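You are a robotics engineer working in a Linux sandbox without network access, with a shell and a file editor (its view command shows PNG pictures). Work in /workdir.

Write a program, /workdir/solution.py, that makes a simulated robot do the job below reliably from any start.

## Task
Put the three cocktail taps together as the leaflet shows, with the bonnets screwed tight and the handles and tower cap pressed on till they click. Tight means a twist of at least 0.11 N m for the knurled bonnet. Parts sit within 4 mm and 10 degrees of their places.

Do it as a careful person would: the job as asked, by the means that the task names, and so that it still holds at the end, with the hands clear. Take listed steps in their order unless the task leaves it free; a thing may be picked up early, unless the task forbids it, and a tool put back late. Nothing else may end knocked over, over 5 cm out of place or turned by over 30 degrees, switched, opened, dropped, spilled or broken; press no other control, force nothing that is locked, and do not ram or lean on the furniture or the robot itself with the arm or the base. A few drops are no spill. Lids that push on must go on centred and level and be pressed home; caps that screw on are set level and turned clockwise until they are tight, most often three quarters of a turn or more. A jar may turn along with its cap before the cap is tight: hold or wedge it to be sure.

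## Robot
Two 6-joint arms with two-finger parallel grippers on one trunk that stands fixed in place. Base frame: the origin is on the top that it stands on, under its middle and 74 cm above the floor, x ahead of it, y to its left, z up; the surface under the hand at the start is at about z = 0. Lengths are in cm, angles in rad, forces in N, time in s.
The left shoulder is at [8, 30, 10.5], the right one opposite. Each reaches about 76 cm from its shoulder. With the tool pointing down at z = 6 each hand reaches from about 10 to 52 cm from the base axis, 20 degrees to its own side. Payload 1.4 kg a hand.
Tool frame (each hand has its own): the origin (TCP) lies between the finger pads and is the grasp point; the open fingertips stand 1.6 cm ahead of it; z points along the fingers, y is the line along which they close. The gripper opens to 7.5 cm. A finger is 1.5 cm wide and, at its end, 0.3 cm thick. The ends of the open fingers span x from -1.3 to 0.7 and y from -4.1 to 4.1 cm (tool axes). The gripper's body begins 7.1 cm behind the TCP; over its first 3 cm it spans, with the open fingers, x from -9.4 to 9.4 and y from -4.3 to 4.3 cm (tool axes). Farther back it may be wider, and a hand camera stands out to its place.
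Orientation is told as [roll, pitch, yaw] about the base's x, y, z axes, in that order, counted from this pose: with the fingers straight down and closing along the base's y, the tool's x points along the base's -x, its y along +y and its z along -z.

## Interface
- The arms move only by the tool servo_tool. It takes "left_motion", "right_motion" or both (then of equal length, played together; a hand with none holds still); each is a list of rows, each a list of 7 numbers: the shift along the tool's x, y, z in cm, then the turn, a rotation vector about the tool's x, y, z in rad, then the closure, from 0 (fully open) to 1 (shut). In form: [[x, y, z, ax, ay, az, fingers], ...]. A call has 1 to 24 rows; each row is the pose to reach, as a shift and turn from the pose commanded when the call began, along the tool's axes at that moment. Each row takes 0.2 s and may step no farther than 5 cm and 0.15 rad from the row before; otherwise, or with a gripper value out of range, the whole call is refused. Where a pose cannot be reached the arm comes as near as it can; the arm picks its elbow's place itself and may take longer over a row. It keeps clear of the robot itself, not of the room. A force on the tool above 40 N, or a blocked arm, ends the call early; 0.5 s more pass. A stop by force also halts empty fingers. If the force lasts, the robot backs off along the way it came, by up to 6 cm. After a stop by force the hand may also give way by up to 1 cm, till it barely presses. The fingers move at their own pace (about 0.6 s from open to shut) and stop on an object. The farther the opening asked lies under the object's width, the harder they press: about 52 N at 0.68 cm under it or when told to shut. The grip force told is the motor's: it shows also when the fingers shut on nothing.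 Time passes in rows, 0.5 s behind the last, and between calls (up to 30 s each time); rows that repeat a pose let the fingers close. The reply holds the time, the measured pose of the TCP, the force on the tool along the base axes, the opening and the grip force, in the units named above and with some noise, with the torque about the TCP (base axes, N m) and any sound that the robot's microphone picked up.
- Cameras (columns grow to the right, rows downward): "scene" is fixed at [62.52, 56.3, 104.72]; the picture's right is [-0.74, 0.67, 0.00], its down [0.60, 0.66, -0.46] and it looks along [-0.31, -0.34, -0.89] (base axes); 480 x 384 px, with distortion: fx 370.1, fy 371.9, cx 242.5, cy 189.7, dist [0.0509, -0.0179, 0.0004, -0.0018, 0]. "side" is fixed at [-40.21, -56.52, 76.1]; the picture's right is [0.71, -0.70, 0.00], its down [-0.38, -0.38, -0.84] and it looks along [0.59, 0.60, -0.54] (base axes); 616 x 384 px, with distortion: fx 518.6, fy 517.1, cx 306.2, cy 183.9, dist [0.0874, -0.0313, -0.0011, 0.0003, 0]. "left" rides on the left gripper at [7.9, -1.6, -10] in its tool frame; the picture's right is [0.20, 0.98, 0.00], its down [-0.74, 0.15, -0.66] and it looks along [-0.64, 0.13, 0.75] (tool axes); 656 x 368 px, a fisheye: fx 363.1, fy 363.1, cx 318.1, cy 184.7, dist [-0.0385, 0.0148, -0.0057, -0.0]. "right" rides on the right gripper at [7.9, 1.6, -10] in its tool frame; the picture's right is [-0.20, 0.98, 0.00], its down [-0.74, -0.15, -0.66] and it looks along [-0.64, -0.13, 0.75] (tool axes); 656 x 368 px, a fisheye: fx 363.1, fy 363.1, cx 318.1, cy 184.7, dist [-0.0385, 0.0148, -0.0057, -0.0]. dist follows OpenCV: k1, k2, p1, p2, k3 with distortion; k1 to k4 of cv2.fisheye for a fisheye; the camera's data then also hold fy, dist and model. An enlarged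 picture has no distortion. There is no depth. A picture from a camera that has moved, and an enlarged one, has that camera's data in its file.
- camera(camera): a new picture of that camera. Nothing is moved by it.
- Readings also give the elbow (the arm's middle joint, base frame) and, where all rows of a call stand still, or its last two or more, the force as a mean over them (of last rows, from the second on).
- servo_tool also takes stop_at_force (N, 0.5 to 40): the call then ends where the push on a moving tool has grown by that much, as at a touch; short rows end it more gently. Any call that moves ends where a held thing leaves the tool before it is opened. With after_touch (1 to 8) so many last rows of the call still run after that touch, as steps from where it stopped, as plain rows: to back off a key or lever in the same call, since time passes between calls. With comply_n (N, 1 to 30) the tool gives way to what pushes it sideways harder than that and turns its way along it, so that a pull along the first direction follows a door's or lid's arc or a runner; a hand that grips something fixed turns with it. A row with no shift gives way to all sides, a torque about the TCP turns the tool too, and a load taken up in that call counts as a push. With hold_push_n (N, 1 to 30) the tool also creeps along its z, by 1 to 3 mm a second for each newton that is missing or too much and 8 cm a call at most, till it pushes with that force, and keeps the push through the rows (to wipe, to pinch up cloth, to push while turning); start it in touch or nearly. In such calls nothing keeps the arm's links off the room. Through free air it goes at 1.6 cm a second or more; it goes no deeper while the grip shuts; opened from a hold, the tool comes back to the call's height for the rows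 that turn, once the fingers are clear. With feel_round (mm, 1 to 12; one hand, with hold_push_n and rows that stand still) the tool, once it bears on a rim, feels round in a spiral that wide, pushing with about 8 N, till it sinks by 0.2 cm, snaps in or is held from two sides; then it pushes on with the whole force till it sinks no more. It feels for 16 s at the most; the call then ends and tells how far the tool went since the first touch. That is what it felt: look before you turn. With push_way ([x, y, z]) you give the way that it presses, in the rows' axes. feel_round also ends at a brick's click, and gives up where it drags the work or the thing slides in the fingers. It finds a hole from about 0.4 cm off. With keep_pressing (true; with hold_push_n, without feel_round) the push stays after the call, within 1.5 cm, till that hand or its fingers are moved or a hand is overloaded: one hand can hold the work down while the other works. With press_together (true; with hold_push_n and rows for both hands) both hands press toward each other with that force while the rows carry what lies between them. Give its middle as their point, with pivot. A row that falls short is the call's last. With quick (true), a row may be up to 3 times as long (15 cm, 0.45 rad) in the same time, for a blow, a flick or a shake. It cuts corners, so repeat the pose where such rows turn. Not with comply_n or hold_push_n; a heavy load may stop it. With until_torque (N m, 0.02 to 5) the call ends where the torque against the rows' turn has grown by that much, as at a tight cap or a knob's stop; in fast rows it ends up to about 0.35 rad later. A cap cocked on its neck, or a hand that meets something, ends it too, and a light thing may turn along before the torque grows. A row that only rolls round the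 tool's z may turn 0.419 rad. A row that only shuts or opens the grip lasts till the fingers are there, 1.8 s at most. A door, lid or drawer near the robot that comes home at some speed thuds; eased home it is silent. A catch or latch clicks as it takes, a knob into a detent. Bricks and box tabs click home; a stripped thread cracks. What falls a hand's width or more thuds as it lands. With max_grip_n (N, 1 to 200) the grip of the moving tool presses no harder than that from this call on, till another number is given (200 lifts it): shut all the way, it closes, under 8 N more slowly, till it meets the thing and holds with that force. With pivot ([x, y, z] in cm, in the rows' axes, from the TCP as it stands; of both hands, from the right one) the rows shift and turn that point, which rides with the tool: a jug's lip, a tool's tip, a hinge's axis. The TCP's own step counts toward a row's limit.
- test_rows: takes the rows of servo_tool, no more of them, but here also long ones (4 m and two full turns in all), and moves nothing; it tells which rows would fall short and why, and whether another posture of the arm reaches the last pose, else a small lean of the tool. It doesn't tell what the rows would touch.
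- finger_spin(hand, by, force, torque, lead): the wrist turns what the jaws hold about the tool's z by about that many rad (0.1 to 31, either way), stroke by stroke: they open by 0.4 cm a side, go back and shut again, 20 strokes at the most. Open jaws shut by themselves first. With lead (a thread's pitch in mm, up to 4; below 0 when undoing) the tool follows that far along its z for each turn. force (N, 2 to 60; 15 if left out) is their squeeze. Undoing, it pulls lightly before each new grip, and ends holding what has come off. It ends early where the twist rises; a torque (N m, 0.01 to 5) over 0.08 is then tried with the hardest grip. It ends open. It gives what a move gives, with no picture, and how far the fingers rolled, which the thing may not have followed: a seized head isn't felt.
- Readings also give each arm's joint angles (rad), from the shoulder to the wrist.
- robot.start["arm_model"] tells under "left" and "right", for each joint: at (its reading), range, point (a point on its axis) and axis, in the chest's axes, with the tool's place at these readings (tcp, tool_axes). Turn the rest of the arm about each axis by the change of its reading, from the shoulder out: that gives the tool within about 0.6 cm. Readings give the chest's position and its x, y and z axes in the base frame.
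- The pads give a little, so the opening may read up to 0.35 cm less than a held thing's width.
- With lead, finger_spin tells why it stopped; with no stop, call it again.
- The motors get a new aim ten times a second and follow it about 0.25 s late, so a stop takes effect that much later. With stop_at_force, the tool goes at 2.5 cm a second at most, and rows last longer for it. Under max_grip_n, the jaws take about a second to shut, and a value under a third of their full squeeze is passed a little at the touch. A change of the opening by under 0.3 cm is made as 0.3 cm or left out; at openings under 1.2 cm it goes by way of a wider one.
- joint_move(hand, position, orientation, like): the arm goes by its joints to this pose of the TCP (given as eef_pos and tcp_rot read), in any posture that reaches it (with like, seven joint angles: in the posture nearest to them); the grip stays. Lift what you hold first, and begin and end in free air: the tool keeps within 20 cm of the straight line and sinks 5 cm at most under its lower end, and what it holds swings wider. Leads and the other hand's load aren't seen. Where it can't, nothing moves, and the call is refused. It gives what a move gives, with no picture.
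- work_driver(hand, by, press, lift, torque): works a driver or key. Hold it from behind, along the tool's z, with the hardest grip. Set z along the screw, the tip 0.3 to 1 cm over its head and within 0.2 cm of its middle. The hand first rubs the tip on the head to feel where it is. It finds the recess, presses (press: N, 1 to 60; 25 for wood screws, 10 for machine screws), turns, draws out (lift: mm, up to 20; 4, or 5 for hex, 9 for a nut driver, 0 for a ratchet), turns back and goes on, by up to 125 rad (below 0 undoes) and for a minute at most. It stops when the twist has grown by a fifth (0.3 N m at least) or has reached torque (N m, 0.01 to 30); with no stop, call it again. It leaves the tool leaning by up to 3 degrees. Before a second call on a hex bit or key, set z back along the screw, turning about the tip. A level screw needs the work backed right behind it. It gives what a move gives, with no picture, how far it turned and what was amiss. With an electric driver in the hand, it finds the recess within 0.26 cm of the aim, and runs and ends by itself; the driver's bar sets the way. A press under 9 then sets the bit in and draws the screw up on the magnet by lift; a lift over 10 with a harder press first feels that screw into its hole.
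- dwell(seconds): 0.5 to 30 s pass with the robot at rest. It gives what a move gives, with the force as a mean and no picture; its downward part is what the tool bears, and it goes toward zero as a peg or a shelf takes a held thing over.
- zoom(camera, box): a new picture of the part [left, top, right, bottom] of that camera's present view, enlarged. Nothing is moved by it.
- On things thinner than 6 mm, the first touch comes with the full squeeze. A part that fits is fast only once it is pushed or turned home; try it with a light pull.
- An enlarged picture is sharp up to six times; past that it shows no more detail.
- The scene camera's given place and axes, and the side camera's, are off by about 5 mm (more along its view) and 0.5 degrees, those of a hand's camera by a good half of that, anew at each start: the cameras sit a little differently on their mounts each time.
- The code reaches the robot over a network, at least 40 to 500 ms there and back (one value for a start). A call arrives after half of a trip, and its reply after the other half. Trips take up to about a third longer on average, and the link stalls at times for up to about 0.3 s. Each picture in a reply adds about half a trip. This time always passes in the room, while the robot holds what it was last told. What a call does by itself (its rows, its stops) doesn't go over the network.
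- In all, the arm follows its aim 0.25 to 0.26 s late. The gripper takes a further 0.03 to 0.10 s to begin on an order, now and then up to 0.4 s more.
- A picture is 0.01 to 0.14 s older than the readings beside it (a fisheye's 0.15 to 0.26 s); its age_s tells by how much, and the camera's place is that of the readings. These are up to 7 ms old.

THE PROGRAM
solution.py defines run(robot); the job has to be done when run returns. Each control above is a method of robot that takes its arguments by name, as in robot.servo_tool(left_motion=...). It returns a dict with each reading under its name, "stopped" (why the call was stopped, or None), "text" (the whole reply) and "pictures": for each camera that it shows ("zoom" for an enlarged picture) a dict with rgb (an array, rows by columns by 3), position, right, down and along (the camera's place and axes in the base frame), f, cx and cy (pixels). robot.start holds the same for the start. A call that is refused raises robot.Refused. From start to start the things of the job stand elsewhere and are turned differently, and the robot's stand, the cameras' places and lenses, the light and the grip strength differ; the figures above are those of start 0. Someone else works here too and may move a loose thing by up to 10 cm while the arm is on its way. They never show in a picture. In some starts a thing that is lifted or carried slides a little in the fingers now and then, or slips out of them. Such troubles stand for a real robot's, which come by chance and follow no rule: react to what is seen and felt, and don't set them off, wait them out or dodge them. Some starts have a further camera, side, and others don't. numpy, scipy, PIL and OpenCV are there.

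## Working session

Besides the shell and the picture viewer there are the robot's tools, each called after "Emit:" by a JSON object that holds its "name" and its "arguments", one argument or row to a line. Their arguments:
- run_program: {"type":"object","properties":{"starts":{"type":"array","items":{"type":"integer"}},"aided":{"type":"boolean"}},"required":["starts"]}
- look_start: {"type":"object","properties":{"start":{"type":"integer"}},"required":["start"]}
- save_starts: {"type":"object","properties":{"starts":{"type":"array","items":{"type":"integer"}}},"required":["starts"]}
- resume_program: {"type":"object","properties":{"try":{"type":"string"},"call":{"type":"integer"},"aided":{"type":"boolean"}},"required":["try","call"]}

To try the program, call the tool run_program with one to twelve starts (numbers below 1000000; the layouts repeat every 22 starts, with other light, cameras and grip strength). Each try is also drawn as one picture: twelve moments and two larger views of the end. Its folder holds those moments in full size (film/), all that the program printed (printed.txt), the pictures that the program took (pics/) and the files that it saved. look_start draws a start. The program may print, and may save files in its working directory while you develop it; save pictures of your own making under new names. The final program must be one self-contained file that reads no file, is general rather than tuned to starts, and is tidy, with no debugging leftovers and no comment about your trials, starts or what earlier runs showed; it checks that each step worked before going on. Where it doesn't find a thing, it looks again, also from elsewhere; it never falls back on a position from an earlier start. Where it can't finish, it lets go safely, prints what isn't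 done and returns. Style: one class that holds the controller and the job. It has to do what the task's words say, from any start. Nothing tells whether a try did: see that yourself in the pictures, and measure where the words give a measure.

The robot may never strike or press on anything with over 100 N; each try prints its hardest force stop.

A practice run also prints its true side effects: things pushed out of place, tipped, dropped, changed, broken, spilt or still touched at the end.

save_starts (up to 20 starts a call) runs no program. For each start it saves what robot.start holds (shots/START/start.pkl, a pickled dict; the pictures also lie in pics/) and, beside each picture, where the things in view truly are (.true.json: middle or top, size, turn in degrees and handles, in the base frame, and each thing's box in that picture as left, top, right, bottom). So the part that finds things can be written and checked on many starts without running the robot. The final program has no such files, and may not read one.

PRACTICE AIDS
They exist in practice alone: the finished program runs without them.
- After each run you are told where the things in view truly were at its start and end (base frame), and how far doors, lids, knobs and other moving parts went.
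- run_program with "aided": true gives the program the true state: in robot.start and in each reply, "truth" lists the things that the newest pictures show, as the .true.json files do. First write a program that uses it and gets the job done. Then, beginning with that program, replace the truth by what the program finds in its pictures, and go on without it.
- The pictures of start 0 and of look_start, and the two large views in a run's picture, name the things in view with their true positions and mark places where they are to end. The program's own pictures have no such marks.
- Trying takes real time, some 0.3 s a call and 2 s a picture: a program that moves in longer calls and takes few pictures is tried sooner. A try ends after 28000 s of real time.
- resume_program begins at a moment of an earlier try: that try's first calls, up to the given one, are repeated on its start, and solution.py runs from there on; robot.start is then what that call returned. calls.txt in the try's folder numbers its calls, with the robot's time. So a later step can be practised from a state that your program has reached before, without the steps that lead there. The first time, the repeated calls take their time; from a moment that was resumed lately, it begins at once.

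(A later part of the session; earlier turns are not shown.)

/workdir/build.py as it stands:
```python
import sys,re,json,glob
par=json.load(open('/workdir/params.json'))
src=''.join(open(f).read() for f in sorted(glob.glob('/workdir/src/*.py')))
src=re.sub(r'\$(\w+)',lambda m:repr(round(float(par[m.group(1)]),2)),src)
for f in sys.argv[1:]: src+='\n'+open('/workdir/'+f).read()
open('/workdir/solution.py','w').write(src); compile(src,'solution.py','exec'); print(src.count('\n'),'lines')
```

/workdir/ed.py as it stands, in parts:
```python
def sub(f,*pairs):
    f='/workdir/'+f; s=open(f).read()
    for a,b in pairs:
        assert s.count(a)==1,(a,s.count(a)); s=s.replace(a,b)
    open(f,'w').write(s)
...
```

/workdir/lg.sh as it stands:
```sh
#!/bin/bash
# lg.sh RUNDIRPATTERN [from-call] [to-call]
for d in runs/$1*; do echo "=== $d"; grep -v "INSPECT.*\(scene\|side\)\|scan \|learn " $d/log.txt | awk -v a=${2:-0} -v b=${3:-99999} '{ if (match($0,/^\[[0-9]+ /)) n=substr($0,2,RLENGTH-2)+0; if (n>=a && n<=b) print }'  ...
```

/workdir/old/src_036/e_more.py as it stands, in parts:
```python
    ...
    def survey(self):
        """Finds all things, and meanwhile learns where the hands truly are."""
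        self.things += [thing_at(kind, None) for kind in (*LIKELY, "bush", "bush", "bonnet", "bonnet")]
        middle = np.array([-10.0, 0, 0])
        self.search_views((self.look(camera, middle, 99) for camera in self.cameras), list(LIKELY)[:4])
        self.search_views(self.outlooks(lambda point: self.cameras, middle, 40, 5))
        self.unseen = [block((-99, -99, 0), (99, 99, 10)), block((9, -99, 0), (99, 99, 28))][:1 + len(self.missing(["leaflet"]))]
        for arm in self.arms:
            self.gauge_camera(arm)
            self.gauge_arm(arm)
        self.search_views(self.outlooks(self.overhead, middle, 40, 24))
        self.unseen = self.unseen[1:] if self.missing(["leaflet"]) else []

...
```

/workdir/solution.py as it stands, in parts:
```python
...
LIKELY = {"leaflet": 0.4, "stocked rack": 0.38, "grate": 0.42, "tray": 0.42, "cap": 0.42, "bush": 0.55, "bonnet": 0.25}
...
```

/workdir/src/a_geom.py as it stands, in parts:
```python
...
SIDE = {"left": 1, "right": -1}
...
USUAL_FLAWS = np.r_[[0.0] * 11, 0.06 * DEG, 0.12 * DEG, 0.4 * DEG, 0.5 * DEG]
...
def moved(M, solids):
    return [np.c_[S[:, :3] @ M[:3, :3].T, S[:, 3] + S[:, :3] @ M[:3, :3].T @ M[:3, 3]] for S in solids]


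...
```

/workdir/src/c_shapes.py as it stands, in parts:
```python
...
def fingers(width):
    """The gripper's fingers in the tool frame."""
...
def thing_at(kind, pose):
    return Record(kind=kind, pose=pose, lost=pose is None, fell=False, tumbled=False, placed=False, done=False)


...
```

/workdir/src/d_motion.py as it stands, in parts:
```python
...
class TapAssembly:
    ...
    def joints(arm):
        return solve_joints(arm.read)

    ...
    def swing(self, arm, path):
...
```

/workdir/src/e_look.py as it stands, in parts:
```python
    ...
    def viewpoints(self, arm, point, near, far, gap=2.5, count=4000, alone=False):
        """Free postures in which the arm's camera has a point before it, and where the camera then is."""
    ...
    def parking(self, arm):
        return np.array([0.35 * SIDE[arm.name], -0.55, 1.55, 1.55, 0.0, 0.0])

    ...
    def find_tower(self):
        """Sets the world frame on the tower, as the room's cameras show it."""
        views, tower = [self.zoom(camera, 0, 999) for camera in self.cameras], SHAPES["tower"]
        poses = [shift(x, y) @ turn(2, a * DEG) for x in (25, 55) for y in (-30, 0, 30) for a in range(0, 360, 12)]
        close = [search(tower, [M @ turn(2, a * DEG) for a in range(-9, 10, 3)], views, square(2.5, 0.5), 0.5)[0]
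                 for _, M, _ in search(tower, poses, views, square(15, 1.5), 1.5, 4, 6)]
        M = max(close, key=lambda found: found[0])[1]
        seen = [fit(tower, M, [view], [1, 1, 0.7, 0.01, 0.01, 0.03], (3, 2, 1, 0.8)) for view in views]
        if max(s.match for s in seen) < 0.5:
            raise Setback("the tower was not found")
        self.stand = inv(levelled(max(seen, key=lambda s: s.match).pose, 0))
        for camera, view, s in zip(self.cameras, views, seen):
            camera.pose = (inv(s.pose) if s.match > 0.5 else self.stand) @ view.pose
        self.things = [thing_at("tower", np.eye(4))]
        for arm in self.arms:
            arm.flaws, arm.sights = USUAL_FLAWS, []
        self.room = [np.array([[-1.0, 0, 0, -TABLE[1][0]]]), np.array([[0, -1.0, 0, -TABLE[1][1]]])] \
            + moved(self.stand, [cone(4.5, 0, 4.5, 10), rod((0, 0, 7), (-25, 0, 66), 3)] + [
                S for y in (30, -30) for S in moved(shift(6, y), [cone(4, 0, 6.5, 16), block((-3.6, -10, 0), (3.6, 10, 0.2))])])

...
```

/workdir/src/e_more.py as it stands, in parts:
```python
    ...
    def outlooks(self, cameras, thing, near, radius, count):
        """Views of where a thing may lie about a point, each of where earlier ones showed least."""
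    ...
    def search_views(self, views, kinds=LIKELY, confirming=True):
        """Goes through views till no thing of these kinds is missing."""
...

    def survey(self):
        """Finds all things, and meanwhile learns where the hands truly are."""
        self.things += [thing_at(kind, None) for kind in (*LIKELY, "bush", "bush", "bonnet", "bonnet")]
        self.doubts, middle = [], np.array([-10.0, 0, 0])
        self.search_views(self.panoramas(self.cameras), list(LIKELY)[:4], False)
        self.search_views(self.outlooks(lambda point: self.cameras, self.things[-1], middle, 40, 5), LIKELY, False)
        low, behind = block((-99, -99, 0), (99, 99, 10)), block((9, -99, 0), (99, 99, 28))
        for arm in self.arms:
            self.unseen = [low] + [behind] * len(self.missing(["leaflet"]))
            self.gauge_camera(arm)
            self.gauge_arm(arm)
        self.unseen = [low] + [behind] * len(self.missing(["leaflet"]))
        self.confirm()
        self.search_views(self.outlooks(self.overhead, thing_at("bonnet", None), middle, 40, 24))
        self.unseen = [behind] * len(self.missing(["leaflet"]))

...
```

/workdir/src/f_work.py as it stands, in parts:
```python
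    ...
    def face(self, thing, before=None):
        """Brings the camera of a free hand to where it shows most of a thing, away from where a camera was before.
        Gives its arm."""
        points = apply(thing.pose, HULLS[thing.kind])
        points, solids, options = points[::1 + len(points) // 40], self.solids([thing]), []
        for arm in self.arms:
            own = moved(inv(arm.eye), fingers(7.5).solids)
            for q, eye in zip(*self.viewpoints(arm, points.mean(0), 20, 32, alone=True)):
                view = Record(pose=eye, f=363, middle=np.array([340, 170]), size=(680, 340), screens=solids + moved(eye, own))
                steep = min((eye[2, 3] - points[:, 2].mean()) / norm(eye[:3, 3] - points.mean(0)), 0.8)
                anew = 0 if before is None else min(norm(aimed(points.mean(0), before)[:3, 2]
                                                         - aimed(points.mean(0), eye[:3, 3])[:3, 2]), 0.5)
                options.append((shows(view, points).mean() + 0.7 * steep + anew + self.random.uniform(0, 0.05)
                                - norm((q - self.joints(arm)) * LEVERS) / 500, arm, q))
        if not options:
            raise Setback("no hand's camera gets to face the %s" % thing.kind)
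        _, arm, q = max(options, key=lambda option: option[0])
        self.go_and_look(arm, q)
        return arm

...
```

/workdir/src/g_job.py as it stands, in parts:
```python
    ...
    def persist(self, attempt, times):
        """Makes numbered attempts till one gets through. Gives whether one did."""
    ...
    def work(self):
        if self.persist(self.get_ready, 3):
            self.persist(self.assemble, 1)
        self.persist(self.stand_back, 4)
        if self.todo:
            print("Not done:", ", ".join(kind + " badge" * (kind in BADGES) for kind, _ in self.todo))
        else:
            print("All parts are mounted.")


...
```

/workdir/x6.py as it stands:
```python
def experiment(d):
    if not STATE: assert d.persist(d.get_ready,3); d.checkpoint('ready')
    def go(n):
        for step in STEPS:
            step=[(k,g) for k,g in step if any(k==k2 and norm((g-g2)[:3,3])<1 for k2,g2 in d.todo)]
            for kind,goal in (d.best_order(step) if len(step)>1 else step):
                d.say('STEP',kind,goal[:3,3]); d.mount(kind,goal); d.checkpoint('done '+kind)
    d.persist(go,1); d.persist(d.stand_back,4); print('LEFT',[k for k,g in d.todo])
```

```bash
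cd /workdir && W=200 ./lg.sh 042_start75 0 48; echo; W=200 ./lg.sh 042_start60
```

```text
=== runs/042_start75
[47 70s] SETBACK no hand's camera gets to face the tray
[47 70s] checkpoint setback 82

=== runs/042_start60
[49 87s] SETBACK no hand's camera gets to face the grate
[49 87s] checkpoint setback 92
[51 92s] > {} ['the right forearm leant on something, up to 78 N', 'hardest press of base, trunk or arm so far: 78 N', 'stopped in row 8 (right hand): the arm was blocked (forearm on something outside
[51 92s] SETBACK the right arm stopped on its way: stopped in row 8 (right hand): the arm was blocked (forearm on something outside); the commanded pose is now the measured one
[51 92s] checkpoint setback 95
[52 94s] > {} ['the right forearm leant on something, up to 9 N', 'hardest press of base, trunk or arm so far: 78 N']
[53 95s] > {} ['the right forearm leant on something, up to 80 N', 'hardest press of base, trunk or arm so far: 79 N', 'stopped in row 2 (right hand): the arm was blocked (forearm on something outside
[53 95s] SETBACK the right arm stopped on its way: stopped in row 2 (right hand): the arm was blocked (forearm on something outside); the commanded pose is now the measured one
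[53 95s] checkpoint setback 97
[53 95s] Traceback (most recent call last):
 File "solution.py", line 2299, in run
 try: experiment(d)
 ~~~~~~~~~~^^^
 File "solution.py", line 2313, in experiment
 if not STATE: assert d.persist(d.get_ready,3); d.checkpoint('ready')
 ~~~~~~~~~^^^^^^^^^^^^^^^
AssertionError
```

```bash
cd /workdir && cat > e1.py <<'E'
from ed import *
sub('src/f_work.py',('''        for arm in self.arms:
            own = moved(inv(arm.eye), fingers(7.5).solids)
            for q, eye in zip(*self.viewpoints(arm, points.mean(0), 20, 32, alone=True)):
''','''        for far, arm in product((32, 44, 56), self.arms):
            if arm is self.arms[0] and len(options) > 4:
                break
            own = moved(inv(arm.eye), fingers(7.5).solids)
            for q, eye in zip(*self.viewpoints(arm, points.mean(0), far - 12, far, alone=True)):
'''))
sub('src/e_more.py',('''    def survey(self):
        """Finds all things, and meanwhile learns where the hands truly are."""
        self.things += [thing_at(kind, None) for kind in (*LIKELY, "bush", "bush", "bonnet", "bonnet")]
        self.doubts, middle = [], np.array([-10.0, 0, 0])
''','''    def survey(self, attempt):
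        """Finds all things, and meanwhile learns where the hands truly are."""
        middle = np.array([-10.0, 0, 0])
'''),('''self.outlooks(lambda point: self.cameras, self.things[-1], middle, 40, 5), LIKELY, False)''','''self.outlooks(lambda point: self.cameras, small, middle, 40, 5), LIKELY, False)'''),
('''        middle = np.array([-10.0, 0, 0])
        self.search_views(self.pan''','''        middle, small = np.array([-10.0, 0, 0]), thing_at("bonnet", None)
        self.search_views(self.pan'''),
('''self.overhead, thing_at("bonnet", None), middle, 40, 24))''','''self.overhead, small, middle, 40, 24))'''))
sub('src/e_look.py',('''        self.things = [thing_at("tower", np.eye(4))]
        for arm in self.arms:
            arm.flaws, arm.sights = USUAL_FLAWS, []
''','''        self.things = [thing_at("tower", np.eye(4))] + [
            thing_at(kind, None) for kind in (*LIKELY, "bush", "bush", "bonnet", "bonnet")]
'''))
sub('src/g_job.py',('''        for arm in self.arms:
            q, goal = self.joints(arm), self.parking(arm)
            self.swing(arm, [q, np.r_[q[0], goal[1:]], goal])
        self.find_tower()
        self.survey()
''','''        """Draws the arms back, each time to another side, and finds the tower."""
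        for arm in self.arms:
            q, goal = self.joints(arm), self.parking(arm) + [0.4 * attempt * SIDE[arm.name], 0, 0, 0, 0, 0]
            self.swing(arm, [q, np.r_[q[0], goal[1:]], goal])
        self.find_tower()
'''),('''        if self.persist(self.get_ready, 3):
''','''        if self.persist(self.get_ready, 3) and self.persist(self.survey, 4):
'''))
sub('x6.py',("assert d.persist(d.get_ready,3);","assert d.persist(d.get_ready,3) and d.persist(d.survey,4);"))
E
python3 e1.py; cat x10.py; grep -n "def stand_back" -A10 src/g_job.py
```

```text
def experiment(d):
    if not STATE: assert d.persist(d.get_ready,3); d.checkpoint('ready')
    persist=d.persist; d.persist=lambda f,n:persist(f,min(n,6))
    d.random=np.random.default_rng(int(abs(d.stand[0,3])*1000)); dead=set()
    for step in STEPS:
        step=[(k,g) for k,g in step if any(k==k2 and norm((g-g2)[:3,3])<1 for k2,g2 in d.todo)]
        for kind,goal in (d.best_order(step) if len(step)>1 else step):
            tap=round(goal[1,3]) if kind in TAP_PARTS else kind
            if tap in dead or kind=='grate' and 'tray' in dead: continue
            d.drop=True; d.say('STEP',kind,goal[:3,3])
            if d.persist(lambda n:d.mount(kind,goal),1): d.checkpoint('done '+kind)
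            else:
                d.drop=False; d.say('FAILED',kind); print('FAILED',kind); d.persist(d.stand_back,4); dead.add(tap); d.piece=None
                d.things=[t for t in d.things if not (t.lost and t.kind==kind)]
    d.drop=False; d.persist(d.stand_back,4); print('LEFT',[k for k,g in d.todo])
134:    def stand_back(self, attempt):
135-        """Sets down what a hand still holds, at last just where it is, and takes both hands clear."""
136-        for arm in self.arms:
137-            if arm.held and attempt > 1:
138-                self.slide(arm, shift(z=-self.pose_of(arm.held)[2, 3]) @ self.tool(arm), stop_at_force=10)
139-                self.release(arm, self.pose_of(arm.held))
140-        self.free_hands(True)
141-        self.use(None)
142-
143-    def work(self):
144-        if self.persist(self.get_ready, 3) and self.persist(self.survey, 4):
```

```bash
cd /workdir && sed -i 's/assert d.persist(d.get_ready,3);/assert d.persist(d.get_ready,3) and d.persist(d.survey,4);/' x10.py && python3 build.py devrun.py x6.py
```

```text
2319 lines
```

Emit:
{"name": "run_program", "arguments": {
  "starts": [75,60],
  "aided": true
}}

```text
start 75: the program ran to its end; ended at 1528 s after 477 calls; force stops 0; side effects: none; picture: runs/043_start75/film.png
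truly, at the start (base frame, cm): drip tray middle [79.0, 12.0, 1.1], turned -178.0 degrees; drip grate middle [78.4, -2.8, 1.6], turned -163.0 degrees; negroni badge middle [24.2, -18.6, 4.7], turned 164.0 degrees; valve lever middle [32.3, -15.6, 2.8], turned 164.0 degrees; nylon bush middle [45.8, 19.6, 0.5], turned 176.0 degrees; spritz badge middle [17.4, -16.7, 4.7], turned 164.0 degrees; valve lever middle [25.6, -13.6, 2.8], turned 164.0 degrees; nylon bush middle [19.5, 6.8, 0.5], turned -147.0 degrees; mojito badge middle [30.9, -20.6, 4.7], turned 164.0 degrees; valve lever middle [18.9, -11.7, 2.8], turned 164.0 degrees; nylon bush middle [26.5, -1.7, 0.5], turned -144.0 degrees; tower cap middle [70.6, -17.1, 1.5], turned 176.0 degrees; knurled bonnet middle [21.7, -1.9, 1.1], turned -154.0 degrees; tap handle middle [29.4, -25.6, 5.5], turned 164.0 degrees; knurled bonnet middle [23.0, 15.6, 1.1], turned -168.0 degrees; tap handle middle [22.7, -23.6, 5.5], turned 164.0 degrees
truly, at the end (base frame, cm): drip tray middle [50.5, 1.8, 2.1], turned -179.0 degrees; drip grate middle [47.3, 2.4, 4.8], turned 176.0 degrees; negroni badge middle [24.2, -18.6, 4.7], turned 164.0 degrees; valve lever middle [32.3, -15.6, 2.8], turned 164.0 degrees; nylon bush middle [45.8, 19.6, 0.5], turned 176.0 degrees; spritz badge middle [17.4, -16.7, 4.7], turned 164.0 degrees; valve lever middle [25.6, -13.6, 2.8], turned 164.0 degrees; nylon bush middle [19.5, 6.8, 0.5], turned -147.0 degrees; mojito badge middle [30.9, -20.6, 4.7], turned 164.0 degrees; valve lever middle [18.9, -11.7, 2.8], turned 164.0 degrees; nylon bush middle [26.5, -1.7, 0.5], turned -144.0 degrees; tower cap middle [70.6, -17.1, 1.5], turned 176.0 degrees; knurled bonnet middle [21.7, -1.9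, 1.1], turned -154.0 degrees; tap handle middle [29.4, -25.6, 5.5], turned 164.0 degrees; knurled bonnet middle [23.0, 15.6, 1.1], turned -168.0 degrees; tap handle middle [22.7, -23.6, 5.5], turned 164.0 degrees
443 no finger gets at the grate to push it
446 no finger gets at the grate to push it
449 no finger gets at the grate to push it
452 no finger gets at the grate to push it
455 no finger gets at the grate to push it
458 no finger gets at the grate to push it
461 no finger gets at the grate to push it
464 no finger gets at the grate to push it
467 no finger gets at the grate to push it
470 no finger gets at the grate to push it
473 no finger gets at the grate to push it
476 no finger gets at the grate to push it
476 the grate could not be mounted
LEFT ['grate', 'cap', 'red', 'orange', 'green', 'lever', 'bush', 'bonnet', 'handle', 'lever', 'lever', 'bush', 'bush', 'bonnet', 'bonnet', 'handle', 'handle']
calls 477 real 2324

start 60: the program ran to its end; ended at 1121 s after 432 calls; force stops 0; side effects: none; picture: runs/043_start60/film.png
truly, at the start (base frame, cm): drip tray middle [78.7, 13.3, 1.1], turned -154.0 degrees; drip grate middle [79.1, -5.4, 1.6], turned 164.0 degrees; negroni badge middle [24.8, -10.6, 4.7], turned 179.0 degrees; valve lever middle [31.9, -5.5, 2.8], turned 179.0 degrees; nylon bush middle [34.9, 9.5, 0.5], turned -148.0 degrees; spritz badge middle [17.8, -10.5, 4.7], turned 179.0 degrees; valve lever middle [24.9, -5.4, 2.8], turned 179.0 degrees; nylon bush middle [23.0, 15.2, 0.5], turned -180.0 degrees; mojito badge middle [31.8, -10.7, 4.7], turned 179.0 degrees; valve lever middle [17.9, -5.3, 2.8], turned 179.0 degrees; nylon bush middle [10.9, 3.7, 0.5], turned -156.0 degrees; tower cap middle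 [69.2, -17.3, 1.5], turned -177.0 degrees; knurled bonnet middle [39.7, 17.6, 1.1], turned 177.0 degrees; tap handle middle [31.8, -15.9, 5.5], turned 179.0 degrees; knurled bonnet middle [27.5, 18.4, 1.1], turned 174.0 degrees; tap handle middle [24.8, -15.8, 5.5], turned 179.0 degrees
truly, at the end (base frame, cm): drip tray middle [50.6, 2.6, 1.7], turned 180.0 degrees; drip grate middle [46.7, 2.3, 4.4], turned 178.0 degrees; negroni badge middle [24.8, -10.6, 4.7], turned 179.0 degrees; valve lever middle [31.9, -5.5, 2.8], turned 179.0 degrees; nylon bush middle [34.9, 9.5, 0.5], turned -148.0 degrees; spritz badge middle [17.8, -10.5, 4.7], turned 179.0 degrees; valve lever middle [24.9, -5.4, 2.8], turned 179.0 degrees; nylon bush middle [23.0, 15.2, 0.5], turned -180.0 degrees; mojito badge middle [31.8, -10.7, 4.7], turned 179.0 degrees; valve lever middle [17.9, -5.3, 2.8], turned 179.0 degrees; nylon bush middle [10.9, 3.7, 0.5], turned -156.0 degrees; tower cap middle [69.2, -17.3, 1.5], turned -177.0 degrees; knurled bonnet middle [39.7, 17.6, 1.1], turned 177.0 degrees; tap handle middle [31.8, -15.9, 5.5], turned 179.0 degrees; knurled bonnet middle [27.5, 18.4, 1.1], turned 174.0 degrees; tap handle middle [24.8, -15.8, 5.5], turned 179.0 degrees
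397 no finger gets at the grate to push it
400 no finger gets at the grate to push it
403 no finger gets at the grate to push it
406 no finger gets at the grate to push it
409 no finger gets at the grate to push it
412 no finger gets at the grate to push it
415 no finger gets at the grate to push it
418 no finger gets at the grate to push it
421 no finger gets at the grate to push it
424 no finger gets at the grate to push it
427 no finger gets at the grate to push it
430 no finger gets at the grate to push it
430 the grate could not be mounted
LEFT ['grate', 'cap', 'red', 'orange', 'green', 'lever', 'bush', 'bonnet', 'handle', 'lever', 'lever', 'bush', 'bush', 'bonnet', 'bonnet', 'handle', 'handle']
calls 432 real 1162
```

```bash
cd /workdir; W=230 ./lg.sh 043_start75 40 446 | grep -v -e INSPECT -e ' scan ' -e learn | cut -c1-230 | head -230
```

```text
=== runs/043_start75
[70 125s] checkpoint ready 126
[70 125s] STEP tray [-12.1 0. 0.6]
[70 125s] SHOVE tray [-21.41 29.28 0. ]
[70 125s] prod left [-24.37 19.83 1.58] z [0.05 0.66 -0.75]
[76 151s] approach off mm [1.2 0.8 -0.5] deg [0.3 -0.3 -0.2] F [6.3, -1.2, 1.1] T [0.03, 0.07, -0.01] w 0.0 43.2
[77 154s] > {'stop_at_force': 8} ['stopped in row 11 (left hand): FORCE']
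[79 157s] shoved [-24.6 27.27 0. ] -17.53 33 true [78.6, 13.4, 1.1] [0.0, 2.2] 176.0 0
[79 157s] FIND tray
[82 161s] SCAN 82 left tray 3
[85 169s] FOUND tray 12 [79.31 14.08 1.08] tilt 0.77 true [78.6, 13.4, 1.1] [0.0, 2.2] 176.0 0
[85 169s] SHOVE tray [-22.68 28.69 -0.09]
[85 169s] prod left [-22.91 19.05 1.38] z [0.09 0.67 -0.74]
[91 184s] approach off mm [-0.9 0.7 1.6] deg [0.1 -0.1 0.1] F [-5.8, 0.6, -0.6] T [-0.02, -0.01, 0.04] w 0.0 39.3
[92 186s] > {'stop_at_force': 8} ['stopped in row 2 (left hand): FORCE']
[94 189s] shoved [-23.31 19.71 -0.09] -3.98 18 true [78.6, 13.4, 1.1] [0.0, 2.2] 176.0 0
[94 189s] FIND tray
[97 196s] SCAN 97 left tray 1
[100 205s] FOUND tray 15 [79.43 14.28 0.75] tilt 0.97 true [78.6, 13.4, 1.1] [0.0, 2.2] 176.0 0
[100 205s] SHOVE tray [-22.89 28.81 -0.42]
[100 205s] prod left [-23.14 19.19 1.02] z [0.22 0.62 -0.75]
[106 220s] approach off mm [0.4 0.6 0.8] deg [-0.1 0.1 -0. ] F [-5.7, 0.4, -0.9] T [0.04, -0.02, 0.01] w 0.0 42.9
[107 221s] > {'stop_at_force': 8} ['stopped in row 2 (left hand): FORCE']
[109 224s] shoved [-23.54 19.84 -0.42] -4.14 18 true [78.5, 13.4, 1.1] [0.0, 2.2] 176.0 0
[109 224s] FIND tray
[113 233s] SCAN 113 left tray 3
[116 241s] FOUND tray 15 [79.19 14.2 1.06] tilt 0.77 true [78.5, 13.4, 1.1] [0.0, 2.2] 176.0 0
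[116 241s] SHOVE tray [-22.81 28.56 -0.12]
[116 241s] prod left [-23.08 18.93 1.39] z [0.09 0.67 -0.74]
[124 258s] approach off mm [0.2 0. -2.6] deg [-0.4 -0.1 -0.1] F [6.8, -1.5, 0.3] T [0.03, 0.0, -0.01] w 0.0 42.8
[129 272s] shoved [-23.48 19.59 -0.12] -4.27 26 true [69.9, 13.9, 1.1] [0.0, 2.2] 175.0 0
[129 272s] FIND tray
[132 278s] SCAN 132 left tray 2
[136 289s] FOUND tray 15 [70.52 14.54 0.12] tilt 4.28 true [69.9, 13.9, 1.1] [0.0, 2.2] 175.0 0
[136 289s] SHOVE tray [-23.02 19.93 -1.05]
[136 289s] prod left [-20.16 17.08 0.72] z [0.59 0.52 -0.61]
[142 331s] approach off mm [0.2 -0.2 1. ] deg [-0.4 0.2 -0. ] F [-0.2, -0.1, 1.3] T [-0.01, 0.01, 0.01] w 0.0 41.3
[143 332s] > {'stop_at_force': 8} ['stopped in row 4 (left hand): FORCE']
[145 335s] shoved [-17.67 18.49 -1.05] 6.44 231 true [69.9, 13.8, 1.1] [0.0, 2.2] 175.0 0
[145 335s] FIND tray
[148 343s] SCAN 148 left tray 2
[152 354s] FOUND tray 15 [70.34 14.78 0.92] tilt 0.64 true [69.9, 13.8, 1.1] [0.0, 2.2] 175.0 0
[152 354s] fetch tray left tilt 30.0 w 0.35 [-1. -0. -0.]
[158 365s] approach off mm [-0.1 -0.2 -0. ] deg [0. 0.1 0.1] F [3.7, -0.8, 3.6] T [-0.02, 0.09, 0.0] w 2.58 0.0
[160 369s] lifted off mm [0. 0. 0.] deg [-0. 0. 0.] F [-5.7, 0.9, -3.5] T [0.07, 0.12, 0.0] w 0.27 55.8
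[160 369s] carry tray 48 49 top 6.42 tilt 1.15 cpu 0.8
[162 373s] sight_place match 0.81 140 moved mm [-1.3 -0.6 1.4] deg [0.2 0.4 0.2]
[165 378s] approach off mm [0.3 -0.1 0.5] deg [-0.1 0. -0.1] F [-0.5, 0.3, -1.4] T [0.09, 0.23, -0.03] w 0.27 56.1
[166 380s] low off mm [1.2 1.9 0. ] deg [0.5 -0.1 0.2] F [-0.3, 1.1, 1.4] T [0.03, 0.26, -0.04] w 0.27 55.6
[166 380s] true [50.4, 6.6, 2.4] [1.3, 3.5] -179.0 0
[166 380s] release off mm [1.2 1.9 -2.5] deg [0.5 -0.1 0.2] F [-0.3, 1.1, 1.4] T [0.03, 0.26, -0.04] w 0.27 55.6
[166 380s] true [50.4, 6.6, 2.4] [1.3, 3.5] -179.0 0
[171 392s] sight_place match 0.84 275 moved mm [-0.4 -0.1 -0.1] deg [-0.2 0.4 -0.2]
[172 392s] sight_long match 0.86 292 moved mm [4.1 -0.5 4.5] deg [0. 6.3 1.7]
[172 392s] SEEN tray False [-15.56 -0.05 1.06] up [6.24 0.04] yaw 1.67 true [50.5, 6.1, 2.3] [0.6, 3.9] -178.0 7
[172 392s] nudge [3.76 -0.07 -0.2 ]
[172 392s] prod left [-20.9 0.3 3.05] z [0.41 0.42 -0.81]
[176 403s] sight_place match 0.81 255 moved mm [-0.6 0.8 0.3] deg [0.1 0.6 0.1]
[178 408s] approach off mm [0.5 0.4 2. ] deg [-0.2 0.1 -0. ] F [-0.5, 0.2, 1.3] T [-0.01, -0.01, -0.01] w 0.0 42.9
[182 417s] nudged [3.73 0.11 -0.41] -0.0
[185 423s] sight_place match 0.8 415 moved mm [0.5 -0.5 -0.3] deg [0.2 -0.2 -0.2]
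[186 423s] sight_long match 0.83 310 moved mm [-1.4 0.5 -0.2] deg [0.1 0.9 -1.6]
[186 423s] SEEN tray True [-11.94 0.1 0.6 ] up [0.01 -0.01] yaw 0.06 true [50.6, 2.6, 1.7] [0.6, 2.8] 180.0 0
[186 423s] checkpoint done tray 589
[186 423s] STEP grate [-12.1 0. 1. ]
[186 423s] SHOVE grate [-6.46 28.14 0. ]
[186 423s] prod left [-6.41 17.74 2.68] z [0.76 0.49 -0.42]
[191 467s] approach off mm [0.4 0.7 -0.7] deg [-0.5 -0.2 -0.1] F [-7.2, 3.5, 0.1] T [-0.02, -0.05, 0.01] w 0.0 38.1
[192 468s] > {'stop_at_force': 8} ['stopped in row 3 (left hand): FORCE']
[196 478s] shoved [-9.37 28.44 0. ] -16.74 107 true [79.4, 2.0, 1.6] [0.0, 3.2] 180.0 0
[196 478s] FIND grate
[199 482s] SCAN 199 left grate 3
[203 494s] FOUND grate 24 [79.69 2.72 1.56] tilt 0.27 true [79.4, 2.0, 1.6] [0.0, 3.2] 180.0 0
[203 494s] SHOVE grate [-11.33 29.12 -0.01]
[203 494s] prod left [-14.26 19.2 2.55] z [0.38 0.66 -0.64]
[209 536s] approach off mm [-0.1 0.8 2.9] deg [0.2 -0.1 0. ] F [-7.2, 3.5, -0.8] T [-0.01, -0.05, 0.0] w 0.0 43.2
[210 537s] > {'stop_at_force': 8} ['stopped in row 5 (left hand): FORCE']
[215 553s] shoved [-17.85 25.26 -0.01] -36.57 117 true [79.4, 2.0, 1.6] [0.0, 3.2] 180.0 0
[215 553s] FIND grate
[218 558s] SCAN 218 left grate 3
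[223 577s] FOUND grate 29 [79.5 2.77 1.58] tilt 0.15 true [79.4, 2.0, 1.6] [0.0, 3.2] 180.0 0
[223 577s] SHOVE grate [-11.36 28.93 0.01]
[223 577s] prod left [-14.35 19.03 2.57] z [0.38 0.66 -0.64]
[229 624s] approach off mm [0.4 -0.8 -0.1] deg [-0.1 -0.1 -0.1] F [-7.0, 1.6, -0.7] T [-0.01, -0.05, 0.04] w 0.0 43.0
[235 642s] shoved [-17.91 25.11 0.01] -36.86 125 true [79.4, 2.0, 1.6] [0.0, 3.2] 180.0 0
[235 642s] FIND grate
[238 646s] SCAN 238 left grate 3
[241 656s] FOUND grate 21 [79.54 2.32 1.62] tilt 0.28 true [79.4, 2.0, 1.6] [0.0, 3.2] 180.0 0
[241 656s] SHOVE grate [-10.92 28.98 0.05]
[241 656s] prod left [-14. 19.14 2.63] z [0.51 0.59 -0.62]
[247 697s] approach off mm [0.6 -0.6 -2.1] deg [-0.2 0.1 0. ] F [-1.7, 0.7, -1.2] T [0.0, -0.01, -0.01] w 0.0 43.2
[252 713s] shoved [-17.49 25.19 0.05] -37.22 129 true [79.4, 2.0, 1.6] [0.0, 3.2] 180.0 0
[252 713s] FIND grate
[255 719s] SCAN 255 left grate 3
[258 729s] FOUND grate 19 [79.61 2.35 1.67] tilt 0.28 true [79.4, 2.0, 1.6] [0.0, 3.2] 180.0 0
[258 729s] SHOVE grate [-10.95 29.05 0.09]
[258 729s] prod left [-13.97 19.19 2.67] z [0.51 0.59 -0.62]
[265 772s] approach off mm [0.6 0.4 -1.3] deg [-0. 0.1 0. ] F [6.9, -0.5, 0.5] T [-0.04, 0.05, -0.01] w 0.0 42.9
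[266 774s] > {'stop_at_force': 8} ['stopped in row 5 (left hand): FORCE']
[270 788s] shoved [-17.5 25.23 0.09] -36.91 109 true [79.4, 1.9, 1.6] [0.0, 3.2] 180.0 0
[270 788s] FIND grate
[273 793s] SCAN 273 left grate 3
[278 809s] FOUND grate 30 [79.74 2.48 1.68] tilt 0.29 true [79.4, 1.9, 1.6] [0.0, 3.2] 180.0 0
[278 809s] SHOVE grate [-11.09 29.17 0.11]
[278 809s] prod left [-14.06 19.3 2.7 ] z [0.51 0.59 -0.62]
[284 851s] approach off mm [-0.1 0.6 -1.3] deg [-0.2 0.2 0.2] F [4.6, -1.4, 0.9] T [0.02, -0.01, 0.0] w 0.0 43.3
[289 867s] shoved [-17.62 25.32 0.11] -36.63 100 true [79.4, 1.9, 1.6] [0.0, 3.2] -180.0 0
[289 867s] FIND grate
[292 872s] SCAN 292 left grate 3
[297 888s] SCAN 297 left grate 3
[302 906s] FOUND grate 53 [79.56 2.35 1.59] tilt 0.13 true [79.4, 1.9, 1.6] [0.0, 3.2] -180.0 0
[302 906s] SHOVE grate [-10.95 28.99 0.02]
[302 906s] prod left [-13.93 19.13 2.63] z [0.51 0.59 -0.62]
[307 946s] approach off mm [-1.1 -0.1 -1.4] deg [-0.4 0.2 0. ] F [-5.5, 1.2, 0.4] T [0.05, -0.04, -0.01] w 0.0 39.2
[308 948s] > {'stop_at_force': 8} ['stopped in row 3 (left hand): FORCE']
[312 962s] shoved [-17.48 25.15 0.02] -36.66 117 true [79.5, 1.8, 1.6] [0.0, 3.2] -180.0 0
[312 962s] FIND grate
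[315 967s] SCAN 315 left grate 3
[318 978s] FOUND grate 21 [79.57 2.22 1.64] tilt 0.26 true [79.5, 1.8, 1.6] [0.0, 3.2] -180.0 0
[318 978s] SHOVE grate [-10.82 29. 0.06]
[318 978s] prod left [-13.7 19.11 2.65] z [0.51 0.59 -0.62]
[323 1019s] approach off mm [0.4 -0.2 -3.1] deg [-0.2 0.4 -0.1] F [5.8, -2.0, 0.8] T [0.0, 0.04, -0.01] w 0.0 43.2
[328 1035s] shoved [-17.32 25.1 0.06] -36.14 110 true [79.5, 1.7, 1.6] [0.0, 3.2] -179.0 0
[328 1035s] FIND grate
[331 1041s] SCAN 331 left grate 3
[334 1052s] FOUND grate 19 [79.76 2.34 1.66] tilt 0.19 true [79.5, 1.7, 1.6] [0.0, 3.2] -179.0 0
[334 1052s] SHOVE grate [-10.94 29.19 0.08]
[334 1052s] prod left [-13.75 19.27 2.67] z [0.51 0.59 -0.62]
[340 1093s] approach off mm [-0.2 -0.8 -1.8] deg [-0.2 0.2 -0.1] F [5.5, -1.2, 0.2] T [0.01, -0.01, 0.0] w 0.0 43.5
[341 1095s] > {'stop_at_force': 8} ['stopped in row 4 (left hand): FORCE']
[345 1109s] shoved [-17.41 25.24 0.08] -35.75 98 true [79.5, 1.6, 1.6] [0.0, 3.2] -179.0 0
[345 1109s] FIND grate
[348 1114s] SCAN 348 left grate 3
[351 1125s] FOUND grate 20 [79.93 2.41 1.56] tilt 0.36 true [79.5, 1.6, 1.6] [0.0, 3.2] -179.0 0
[351 1125s] SHOVE grate [-11.02 29.36 -0.01]
[351 1125s] prod left [-14.01 19.55 2.5 ] z [0.66 0.58 -0.47]
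[356 1165s] approach off mm [0.4 -0.2 0.6] deg [-0.5 -0.3 -0.3] F [-0.3, 0.2, 1.9] T [0.01, 0.08, -0.06] w 0.0 41.1
[357 1166s] > {'stop_at_force': 8} ['stopped in row 3 (left hand): FORCE']
[361 1178s] shoved [-17.46 25.37 -0.01] -35.32 101 true [76.7, 8.8, 1.6] [0.0, 3.2] 157.0 0
[361 1178s] FIND grate
[364 1183s] SCAN 364 left grate 3
[368 1197s] FOUND grate 27 [76.99 9.68 1.76] tilt 0.2 true [76.7, 8.8, 1.6] [0.0, 3.2] 157.0 0
[368 1197s] SHOVE grate [-18.27 26.38 0.18]
[368 1197s] prod left [-25.13 18.65 2.77] z [0.09 0.67 -0.74]
[374 1232s] approach off mm [0.3 -0.6 -1. ] deg [-0.1 0. -0.3] F [-2.0, 0.8, -0.9] T [-0.03, -0.01, -0.01] w 0.0 39.9
[375 1234s] > {'stop_at_force': 8} ['stopped in row 5 (left hand): FORCE']
[381 1258s] shoved [-24.42 16.36 0.18] 166.32 64 true [66.7, 13.1, 1.6] [0.0, 3.2] 157.0 0
[381 1258s] FIND grate
[384 1265s] SCAN 384 left grate 3
[388 1281s] FOUND grate 24 [66.79 13.72 1.67] tilt 0.23 true [66.7, 13.1, 1.6] [0.0, 3.2] 157.0 0
[388 1281s] SHOVE grate [-22.26 16.16 0.09]
[388 1281s] prod left [-28.97 8.33 2.64] z [0.17 0.62 -0.77]
[394 1304s] approach off mm [0.5 -0.8 -2.1] deg [-0.2 0.1 -0.1] F [2.6, -0.9, -0.3] T [-0.02, 0.07, -0.03] w 0.0 43.1
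[399 1320s] shoved [-24.44 9.09 0.09] 177.63 36 true [59.5, 13.4, 1.6] [0.0, 3.2] 165.0 0
[399 1320s] FIND grate
[402 1327s] SCAN 402 left grate 3
[406 1342s] FOUND grate 22 [59.7 14.46 1.64] tilt 0.23 true [59.5, 13.4, 1.6] [0.0, 3.2] 165.0 0
[406 1342s] fetch grate left tilt 40.0 w 1.05 [0. 1. 0.]
[413 1360s] approach off mm [-0.4 0.3 0.8] deg [0. -0.1 0.1] F [0.5, 0.8, 1.3] T [0.01, 0.0, 0.01] w 3.23 0.0
[415 1363s] lifted off mm [0. 0. 0.] deg [0. -0. 0.] F [-0.2, -0.7, -2.1] T [0.0, 0.05, -0.01] w 1.02 55.9
[415 1363s] carry grate 48 55 top 7.62 tilt 0.92 cpu 1.1
[417 1367s] sight_place match 0.76 234 moved mm [-1.2 -2.1 -2.3] deg [0.1 0.2 0.1]
[420 1373s] approach off mm [4.2 2.6 3.2] deg [0.8 -1.2 -0.5] F [0.1, 0.7, 5.2] T [-0.17, -0.07, 0.1] w 1.02 55.7
[421 1375s] > {'stop_at_force': 8} ['stopped in row 6 (left hand): FORCE']
[421 1375s] low off mm [7.7 3.1 7.6] deg [0.9 -2.8 -0.9] F [0.0, 0.4, 2.4] T [-0.11, 0.02, -0.01] w 1.02 56.0
[421 1375s] true [47.0, 1.8, 5.1] [3.1, 7.2] 180.0 3
[421 1375s] release off mm [7.7 3.1 5.1] deg [0.9 -2.8 -0.9] F [0.0, 0.4, 2.4] T [-0.11, 0.02, -0.01] w 1.02 56.0
[421 1375s] true [47.0, 1.8, 5.1] [3.1, 7.2] 180.0 3
[426 1385s] sight_place match 0.76 679 moved mm [-2.1 -1. 0.3] deg [-0.1 0.3 -0.1]
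[427 1385s] sight_long match 0.79 1206 moved mm [8.7 5.7 20.9] deg [0.2 -3.2 -0.3]
[427 1385s] SEEN grate False [-10.98 -3.32 3.09] up [-3.25 -0.19] yaw 179.73 true [47.2, 1.9, 4.8] [2.9, 6.7] 180.0 5
[427 1385s] nudge [1.05 0.01 0.04]
[427 1385s] prod right [-8.88 -14.06 5.49] z [-0.38 0.36 -0.85]
[432 1404s] sight_place match 0.75 785 moved mm [0.3 -1.3 -0.5] deg [0.4 0.1 0.6]
[434 1410s] approach off mm [0. 0.5 -0.6] deg [0. -0.3 0.1] F [-0.4, 0.2, 1.4] T [0.0, 0.05, -0.01] w 0.0 43.3
[438 1417s] nudged [-0.29 0. -0.02] -3.68
[442 1428s] sight_place match 0.72 572 moved mm [-1.5 -0.3 -0.7] deg [-0.1 0.5 0.1]
[443 1428s] sight_long match 0.78 1139 moved mm [-4.7 0.9 21.5] deg [-0. -4.8 0. ]
[443 1428s] SEEN grate False [-11.61 -3.23 3.16] up [-4.82 0.04] yaw 176.07 true [47.3, 2.4, 4.8] [2.8, 6.7] 176.0 5
[443 1428s] nudge [0.67 0.02 0.49]
[443 1428s] SETBACK no finger gets at the grate to push it true [47.3, 2.4, 4.8] [2.8, 6.7] 176.0 5
[443 1428s] checkpoint setback 2194
[445 1439s] sight_place match 0.75 531 moved mm [0.4 -0.9 0.5] deg [0.2 0.1 -0.2]
[446 1439s] sight_long match 0.79 1272 moved mm [0. 0.3 20.9] deg [-0.1 -4.7 0.1]
[446 1439s] SEEN grate False [-11.48 -3.2 3.1 ] up [-4.68 0.05] yaw 176.17 true [47.3, 2.4, 4.8] [2.8, 6.7] 176.0 5
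[446 1439s] nudge [0.79 0.02 0.48]
[446 1439s] SETBACK no finger gets at the grate to push it true [47.3, 2.4, 4.8] [2.8, 6.7] 176.0 5
[446 1439s] checkpoint setback 2207
```

```bash
cd /workdir && W=230 ./lg.sh 043_start60 40 400 | grep -v -e INSPECT -e ' scan ' -e learn -e SCAN -e FIND | cut -c1-200 | head -150
```

```text
=== runs/043_start60
[183 374s] checkpoint ready 350
[183 374s] STEP tray [-12.1 0. 0.6]
[183 374s] SHOVE tray [-22.65 28.43 0. ]
[183 374s] prod left [-20.93 20.31 1.65] z [0.34 0.67 -0.66]
[191 397s] approach off mm [-0.6 0.2 3. ] deg [0.1 -0.1 -0.1] F [-3.5, 0.5, 0.0] T [-0.02, -0.01, 0.01] w 0.0 40.5
[192 398s] > {'stop_at_force': 8} ['stopped in row 2 (left hand): FORCE']
[194 402s] shoved [-26.17 23.46 0. ] -1.38 19 true [78.7, 13.3, 1.1] [0.0, 2.2] -154.0 0
[200 415s] FOUND tray 12 [79.6 13.52 1.26] tilt 1.15 true [78.7, 13.3, 1.1] [0.0, 2.2] -154.0 0
[200 415s] SHOVE tray [-22.98 28.49 0.08]
[200 415s] prod left [-21.13 20.37 1.72] z [0.34 0.67 -0.66]
[206 433s] approach off mm [0. -0.6 -2.7] deg [-0.4 -0.1 0.1] F [-2.1, 0.2, -0.7] T [0.02, -0.02, -0.06] w 0.0 43.7
[207 434s] > {'stop_at_force': 8} ['stopped in row 2 (left hand): FORCE']
[209 438s] shoved [-26.44 23.49 0.08] -0.73 18 true [78.7, 13.3, 1.1] [0.0, 2.2] -154.0 0
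[215 451s] FOUND tray 13 [79.58 13.06 1.08] tilt 0.75 true [78.7, 13.3, 1.1] [0.0, 2.2] -154.0 0
[215 451s] SHOVE tray [-22.52 28.47 -0.1 ]
[215 451s] prod left [-20.71 20.35 1.51] z [0.34 0.67 -0.66]
[220 469s] approach off mm [-0.5 -2.9 -4.7] deg [-0.9 0.2 -0. ] F [5.7, -0.9, 0.6] T [0.02, 0.02, 0.01] w 0.0 40.2
[225 483s] shoved [-25.99 23.48 -0.1 ] -0.97 27 true [75.2, 17.1, 1.1] [0.0, 2.2] -172.0 0
[231 497s] FOUND tray 15 [76.12 17.05 1.14] tilt 0.83 true [75.2, 17.1, 1.1] [0.0, 2.2] -172.0 0
[231 497s] fetch tray left tilt 40.0 w 0.35 [-1. -0. -0.]
[238 513s] approach off mm [0.7 0.4 -0.1] deg [-0.1 -0.1 -0.2] F [3.0, -0.7, 2.9] T [-0.05, 0.04, -0.05] w 2.53 0.1
[240 517s] lifted off mm [0. 0. 0.] deg [0. 0. 0.] F [-2.8, 0.6, -2.2] T [0.03, 0.07, 0.03] w 0.26 57.0
[240 517s] carry tray 58 59 top 6.14 tilt 1.61 cpu 1.1
[242 521s] sight_place match 0.82 143 moved mm [-0.5 0.2 2.1] deg [0.3 0.3 0.4]
[245 527s] approach off mm [0.2 -0.5 -0.7] deg [0.1 -0.1 0.1] F [0.2, 1.1, -0.7] T [0.11, 0.21, -0.02] w 0.26 57.1
[246 529s] low off mm [0.6 0.8 0.4] deg [0.2 -0.1 0.1] F [-2.6, 2.6, -1.4] T [0.09, 0.15, -0.01] w 0.26 57.6
[246 529s] true [50.4, 6.4, 2.4] [1.3, 3.5] -180.0 0
[246 529s] release off mm [0.6 0.8 -2.1] deg [0.2 -0.1 0.1] F [-2.6, 2.6, -1.4] T [0.09, 0.15, -0.01] w 0.26 57.6
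[246 529s] true [50.4, 6.4, 2.4] [1.3, 3.5] -180.0 0
[251 539s] sight_place match 0.85 333 moved mm [-0.7 1.8 -0.3] deg [0.1 0.2 0.2]
[252 539s] sight_long match 0.86 287 moved mm [5. -0.2 5.8] deg [-0.2 6.8 1.3]
[252 539s] SEEN tray False [-15.48 -0.02 1.19] up [6.78 0.26] yaw 1.3 true [50.5, 5.9, 2.2] [0.6, 3.9] -178.0 7
[252 539s] nudge [3.68 -0.03 -0.16]
[252 539s] prod left [-20.81 0.37 3.13] z [0.44 0.27 -0.85]
[255 549s] sight_place match 0.81 233 moved mm [0. 0.9 -1.2] deg [0.1 0.4 0.3]
[257 555s] approach off mm [1.1 0.4 -0.2] deg [-0.2 -0.3 0.1] F [-0.5, -0.1, 0.5] T [-0.02, 0.04, -0.01] w 0.0 43.8
[261 564s] nudged [3.65 0.08 -0.44] -0.0
[264 573s] sight_place match 0.82 543 moved mm [-0.9 0.1 -0.3] deg [0.2 0. 0.1]
[265 573s] sight_long match 0.87 283 moved mm [-0. -0. -0.9] deg [-0.2 1.1 -1.4]
[265 573s] SEEN tray True [-11.84 0.06 0.6 ] up [0.01 0.01] yaw 0.04 true [50.6, 2.6, 1.7] [0.6, 2.8] -180.0 0
[265 573s] checkpoint done tray 519
[265 573s] STEP grate [-12.1 0. 1. ]
[265 573s] SHOVE grate [-4.13 28.63 0. ]
[265 573s] prod left [-9.99 20.07 2.62] z [0.54 0.67 -0.5 ]
[271 620s] approach off mm [-0.2 -1.2 -1.3] deg [-0.5 -0. -0. ] F [-6.8, 2.4, 0.3] T [-0.02, 0.02, -0.05] w 0.0 43.4
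[276 636s] shoved [-11.48 26.73 0. ] 127.34 112 true [79.1, 2.1, 1.6] [0.0, 3.2] 141.0 0
[284 667s] FOUND grate 32 [80. 2.09 1.49] tilt 0.04 true [79.1, 2.1, 1.6] [0.0, 3.2] 141.0 0
[284 667s] SHOVE grate [-11.53 28.86 -0.08]
[284 667s] prod left [-19.96 22.94 2.5 ] z [0.52 0.59 -0.61]
[290 704s] approach off mm [-0.1 -0. -0.1] deg [0.1 0.1 0.1] F [-5.8, 0.6, 0.1] T [0.02, -0.01, -0.01] w 0.0 41.7
[291 705s] > {'stop_at_force': 8} ['stopped in row 3 (left hand): FORCE']
[297 730s] shoved [-20.21 20.94 -0.08] 150.29 67 true [70.7, 9.4, 1.6] [0.0, 3.2] 146.0 0
[308 766s] FOUND grate 45 [71.56 9.47 1.69] tilt 0.34 true [70.7, 9.4, 1.6] [0.0, 3.2] 146.0 0
[308 766s] SHOVE grate [-18.94 20.44 0.12]
[308 766s] prod left [-27.13 14.11 2.64] z [0.17 0.62 -0.77]
[313 786s] approach off mm [-0.3 -0.2 0.2] deg [-0.2 0. -0. ] F [1.0, 0.4, 0.5] T [0.04, 0.03, -0.03] w 0.0 43.5
[320 810s] shoved [-23.47 11.37 0.12] 171.13 42 true [62.3, 12.7, 1.6] [0.0, 3.2] 163.0 0
[327 833s] FOUND grate 25 [62.91 12.48 1.58] tilt 0.29 true [62.3, 12.7, 1.6] [0.0, 3.2] 163.0 0
[327 833s] SHOVE grate [-21.98 11.81 0. ]
[327 833s] prod left [-27.59 3.19 2.53] z [0.45 0.45 -0.77]
[332 852s] approach off mm [0.6 0.8 0.6] deg [-0. -0.2 0.1] F [1.1, 0.4, 0.5] T [0.02, 0.05, -0.01] w 0.0 43.9
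[337 866s] shoved [-23.05 7.18 0. ] 178.1 30 true [58.2, 12.9, 1.6] [0.0, 3.2] 172.0 0
[344 887s] FOUND grate 24 [58.97 12.76 1.57] tilt 0.46 true [58.2, 12.9, 1.6] [0.0, 3.2] 172.0 0
[344 887s] fetch grate left tilt 40.0 w 1.05 [0. 1. 0.]
[350 902s] approach off mm [0.2 -0.4 0. ] deg [0. -0.1 0.2] F [0.3, 0.5, 1.4] T [0.03, 0.03, 0.04] w 3.25 0.1
[352 906s] lifted off mm [0. 0. 0.] deg [0. 0. 0.] F [-1.0, 1.0, -1.4] T [0.02, 0.05, -0.03] w 1.04 56.8
[352 906s] carry grate 36 43 top 6.85 tilt 0.58 cpu 1.1
[354 911s] sight_place match 0.78 218 moved mm [2. 0.2 -2. ] deg [-0.2 -1. 0.1]
[359 920s] approach off mm [0.5 -0.2 0.8] deg [0.1 0.1 -0.3] F [0.5, 0.3, 2.0] T [0.06, 0.13, 0.03] w 1.04 56.8
[360 921s] > {'stop_at_force': 8} ['stopped in row 3 (left hand): FORCE']
[360 921s] low off mm [-0. 0.5 5.3] deg [0.4 -0.1 0.1] F [-0.5, 0.5, -0.6] T [0.04, 0.04, -0.02] w 1.04 56.8
[360 921s] true [46.7, 2.2, 4.5] [2.8, 6.3] -180.0 1
[360 921s] release off mm [-0. 0.5 2.8] deg [0.4 -0.1 0.1] F [-0.5, 0.5, -0.6] T [0.04, 0.04, -0.02] w 1.04 56.8
[360 921s] true [46.7, 2.2, 4.5] [2.8, 6.3] -180.0 1
[365 931s] sight_place match 0.81 610 moved mm [-0.6 -0.3 0.4] deg [0.1 -0. -0.1]
[366 931s] sight_long match 0.77 1229 moved mm [5. 1.8 16.9] deg [0.5 1.8 0.7]
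[366 931s] SEEN grate False [-11.39 -3.75 2.69] up [1.8 -0.48] yaw -179.23 true [46.7, 2.2, 4.4] [2.8, 6.0] -180.0 0
[366 931s] nudge [0.36 0.03 -0.09]
[366 931s] prod right [-9. -14.35 4.92] z [-0.46 0.25 -0.85]
[371 950s] sight_place match 0.79 820 moved mm [-2.8 0.2 1. ] deg [-0.3 -0.6 0.1]
[373 956s] approach off mm [0.1 -0. 0.5] deg [0.2 -0.3 0.1] F [-0.2, -0.9, 0.0] T [0.0, 0.08, -0.02] w 0.0 38.9
[377 963s] nudged [-0.14 -0. 0. ] -1.86
[382 978s] sight_place match 0.8 623 moved mm [1. 0.2 0.5] deg [0. -0.1 -0.1]
[383 978s] sight_long match 0.8 1191 moved mm [-2.4 0.4 17.3] deg [0.6 1.5 -1.2]
[383 978s] SEEN grate False [-11.81 -3.7 2.73] up [1.47 -0.59] yaw 177.75 true [46.8, 2.4, 4.4] [2.8, 6.0] 177.0 0
[383 978s] nudge [0.14 0.04 0.28]
[383 978s] prod left [-14.16 -14.17 5.28] z [0.44 0.65 -0.62]
[386 991s] sight_place match 0.73 704 moved mm [-0.8 -0.3 -0.1] deg [0.2 0. 0.2]
[389 998s] approach off mm [-0.2 0.7 0.9] deg [-0. -0.2 0.2] F [-1.0, 1.4, -0.1] T [-0.02, 0.0, 0.01] w 0.0 42.0
[393 1006s] nudged [0.09 -0. -0. ] 1.11
[396 1012s] sight_place match 0.81 686 moved mm [-2.4 0.7 0.9] deg [0.2 0.1 0.3]
[397 1012s] sight_long match 0.79 1274 moved mm [3.1 -0.1 16.4] deg [0.5 1.7 -0.2]
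[397 1012s] SEEN grate False [-11.46 -3.7 2.65] up [1.75 -0.5 ] yaw 178.65 true [46.7, 2.3, 4.4] [2.8, 6.0] 178.0 0
[397 1012s] nudge [0.42 0.03 0.17]
[397 1012s] SETBACK no finger gets at the grate to push it true [46.7, 2.3, 4.4] [2.8, 6.0] 178.0 0
[397 1012s] checkpoint setback 1017
[399 1021s] sight_place match 0.82 690 moved mm [-3.1 0.8 1.2] deg [0.1 0.1 0.2]
[400 1021s] sight_long match 0.81 1271 moved mm [0.6 -0.5 16.6] deg [0.4 1.7 0. ]
[400 1021s] SEEN grate False [-11.45 -3.73 2.66] up [1.69 -0.41] yaw 178.67 true [46.7, 2.3, 4.4] [2.8, 6.0] 178.0 0
[400 1021s] nudge [0.44 0.03 0.17]
[400 1021s] SETBACK no finger gets at the grate to push it true [46.7, 2.3, 4.4] [2.8, 6.0] 178.0 0
[400 1021s] checkpoint setback 1030
```

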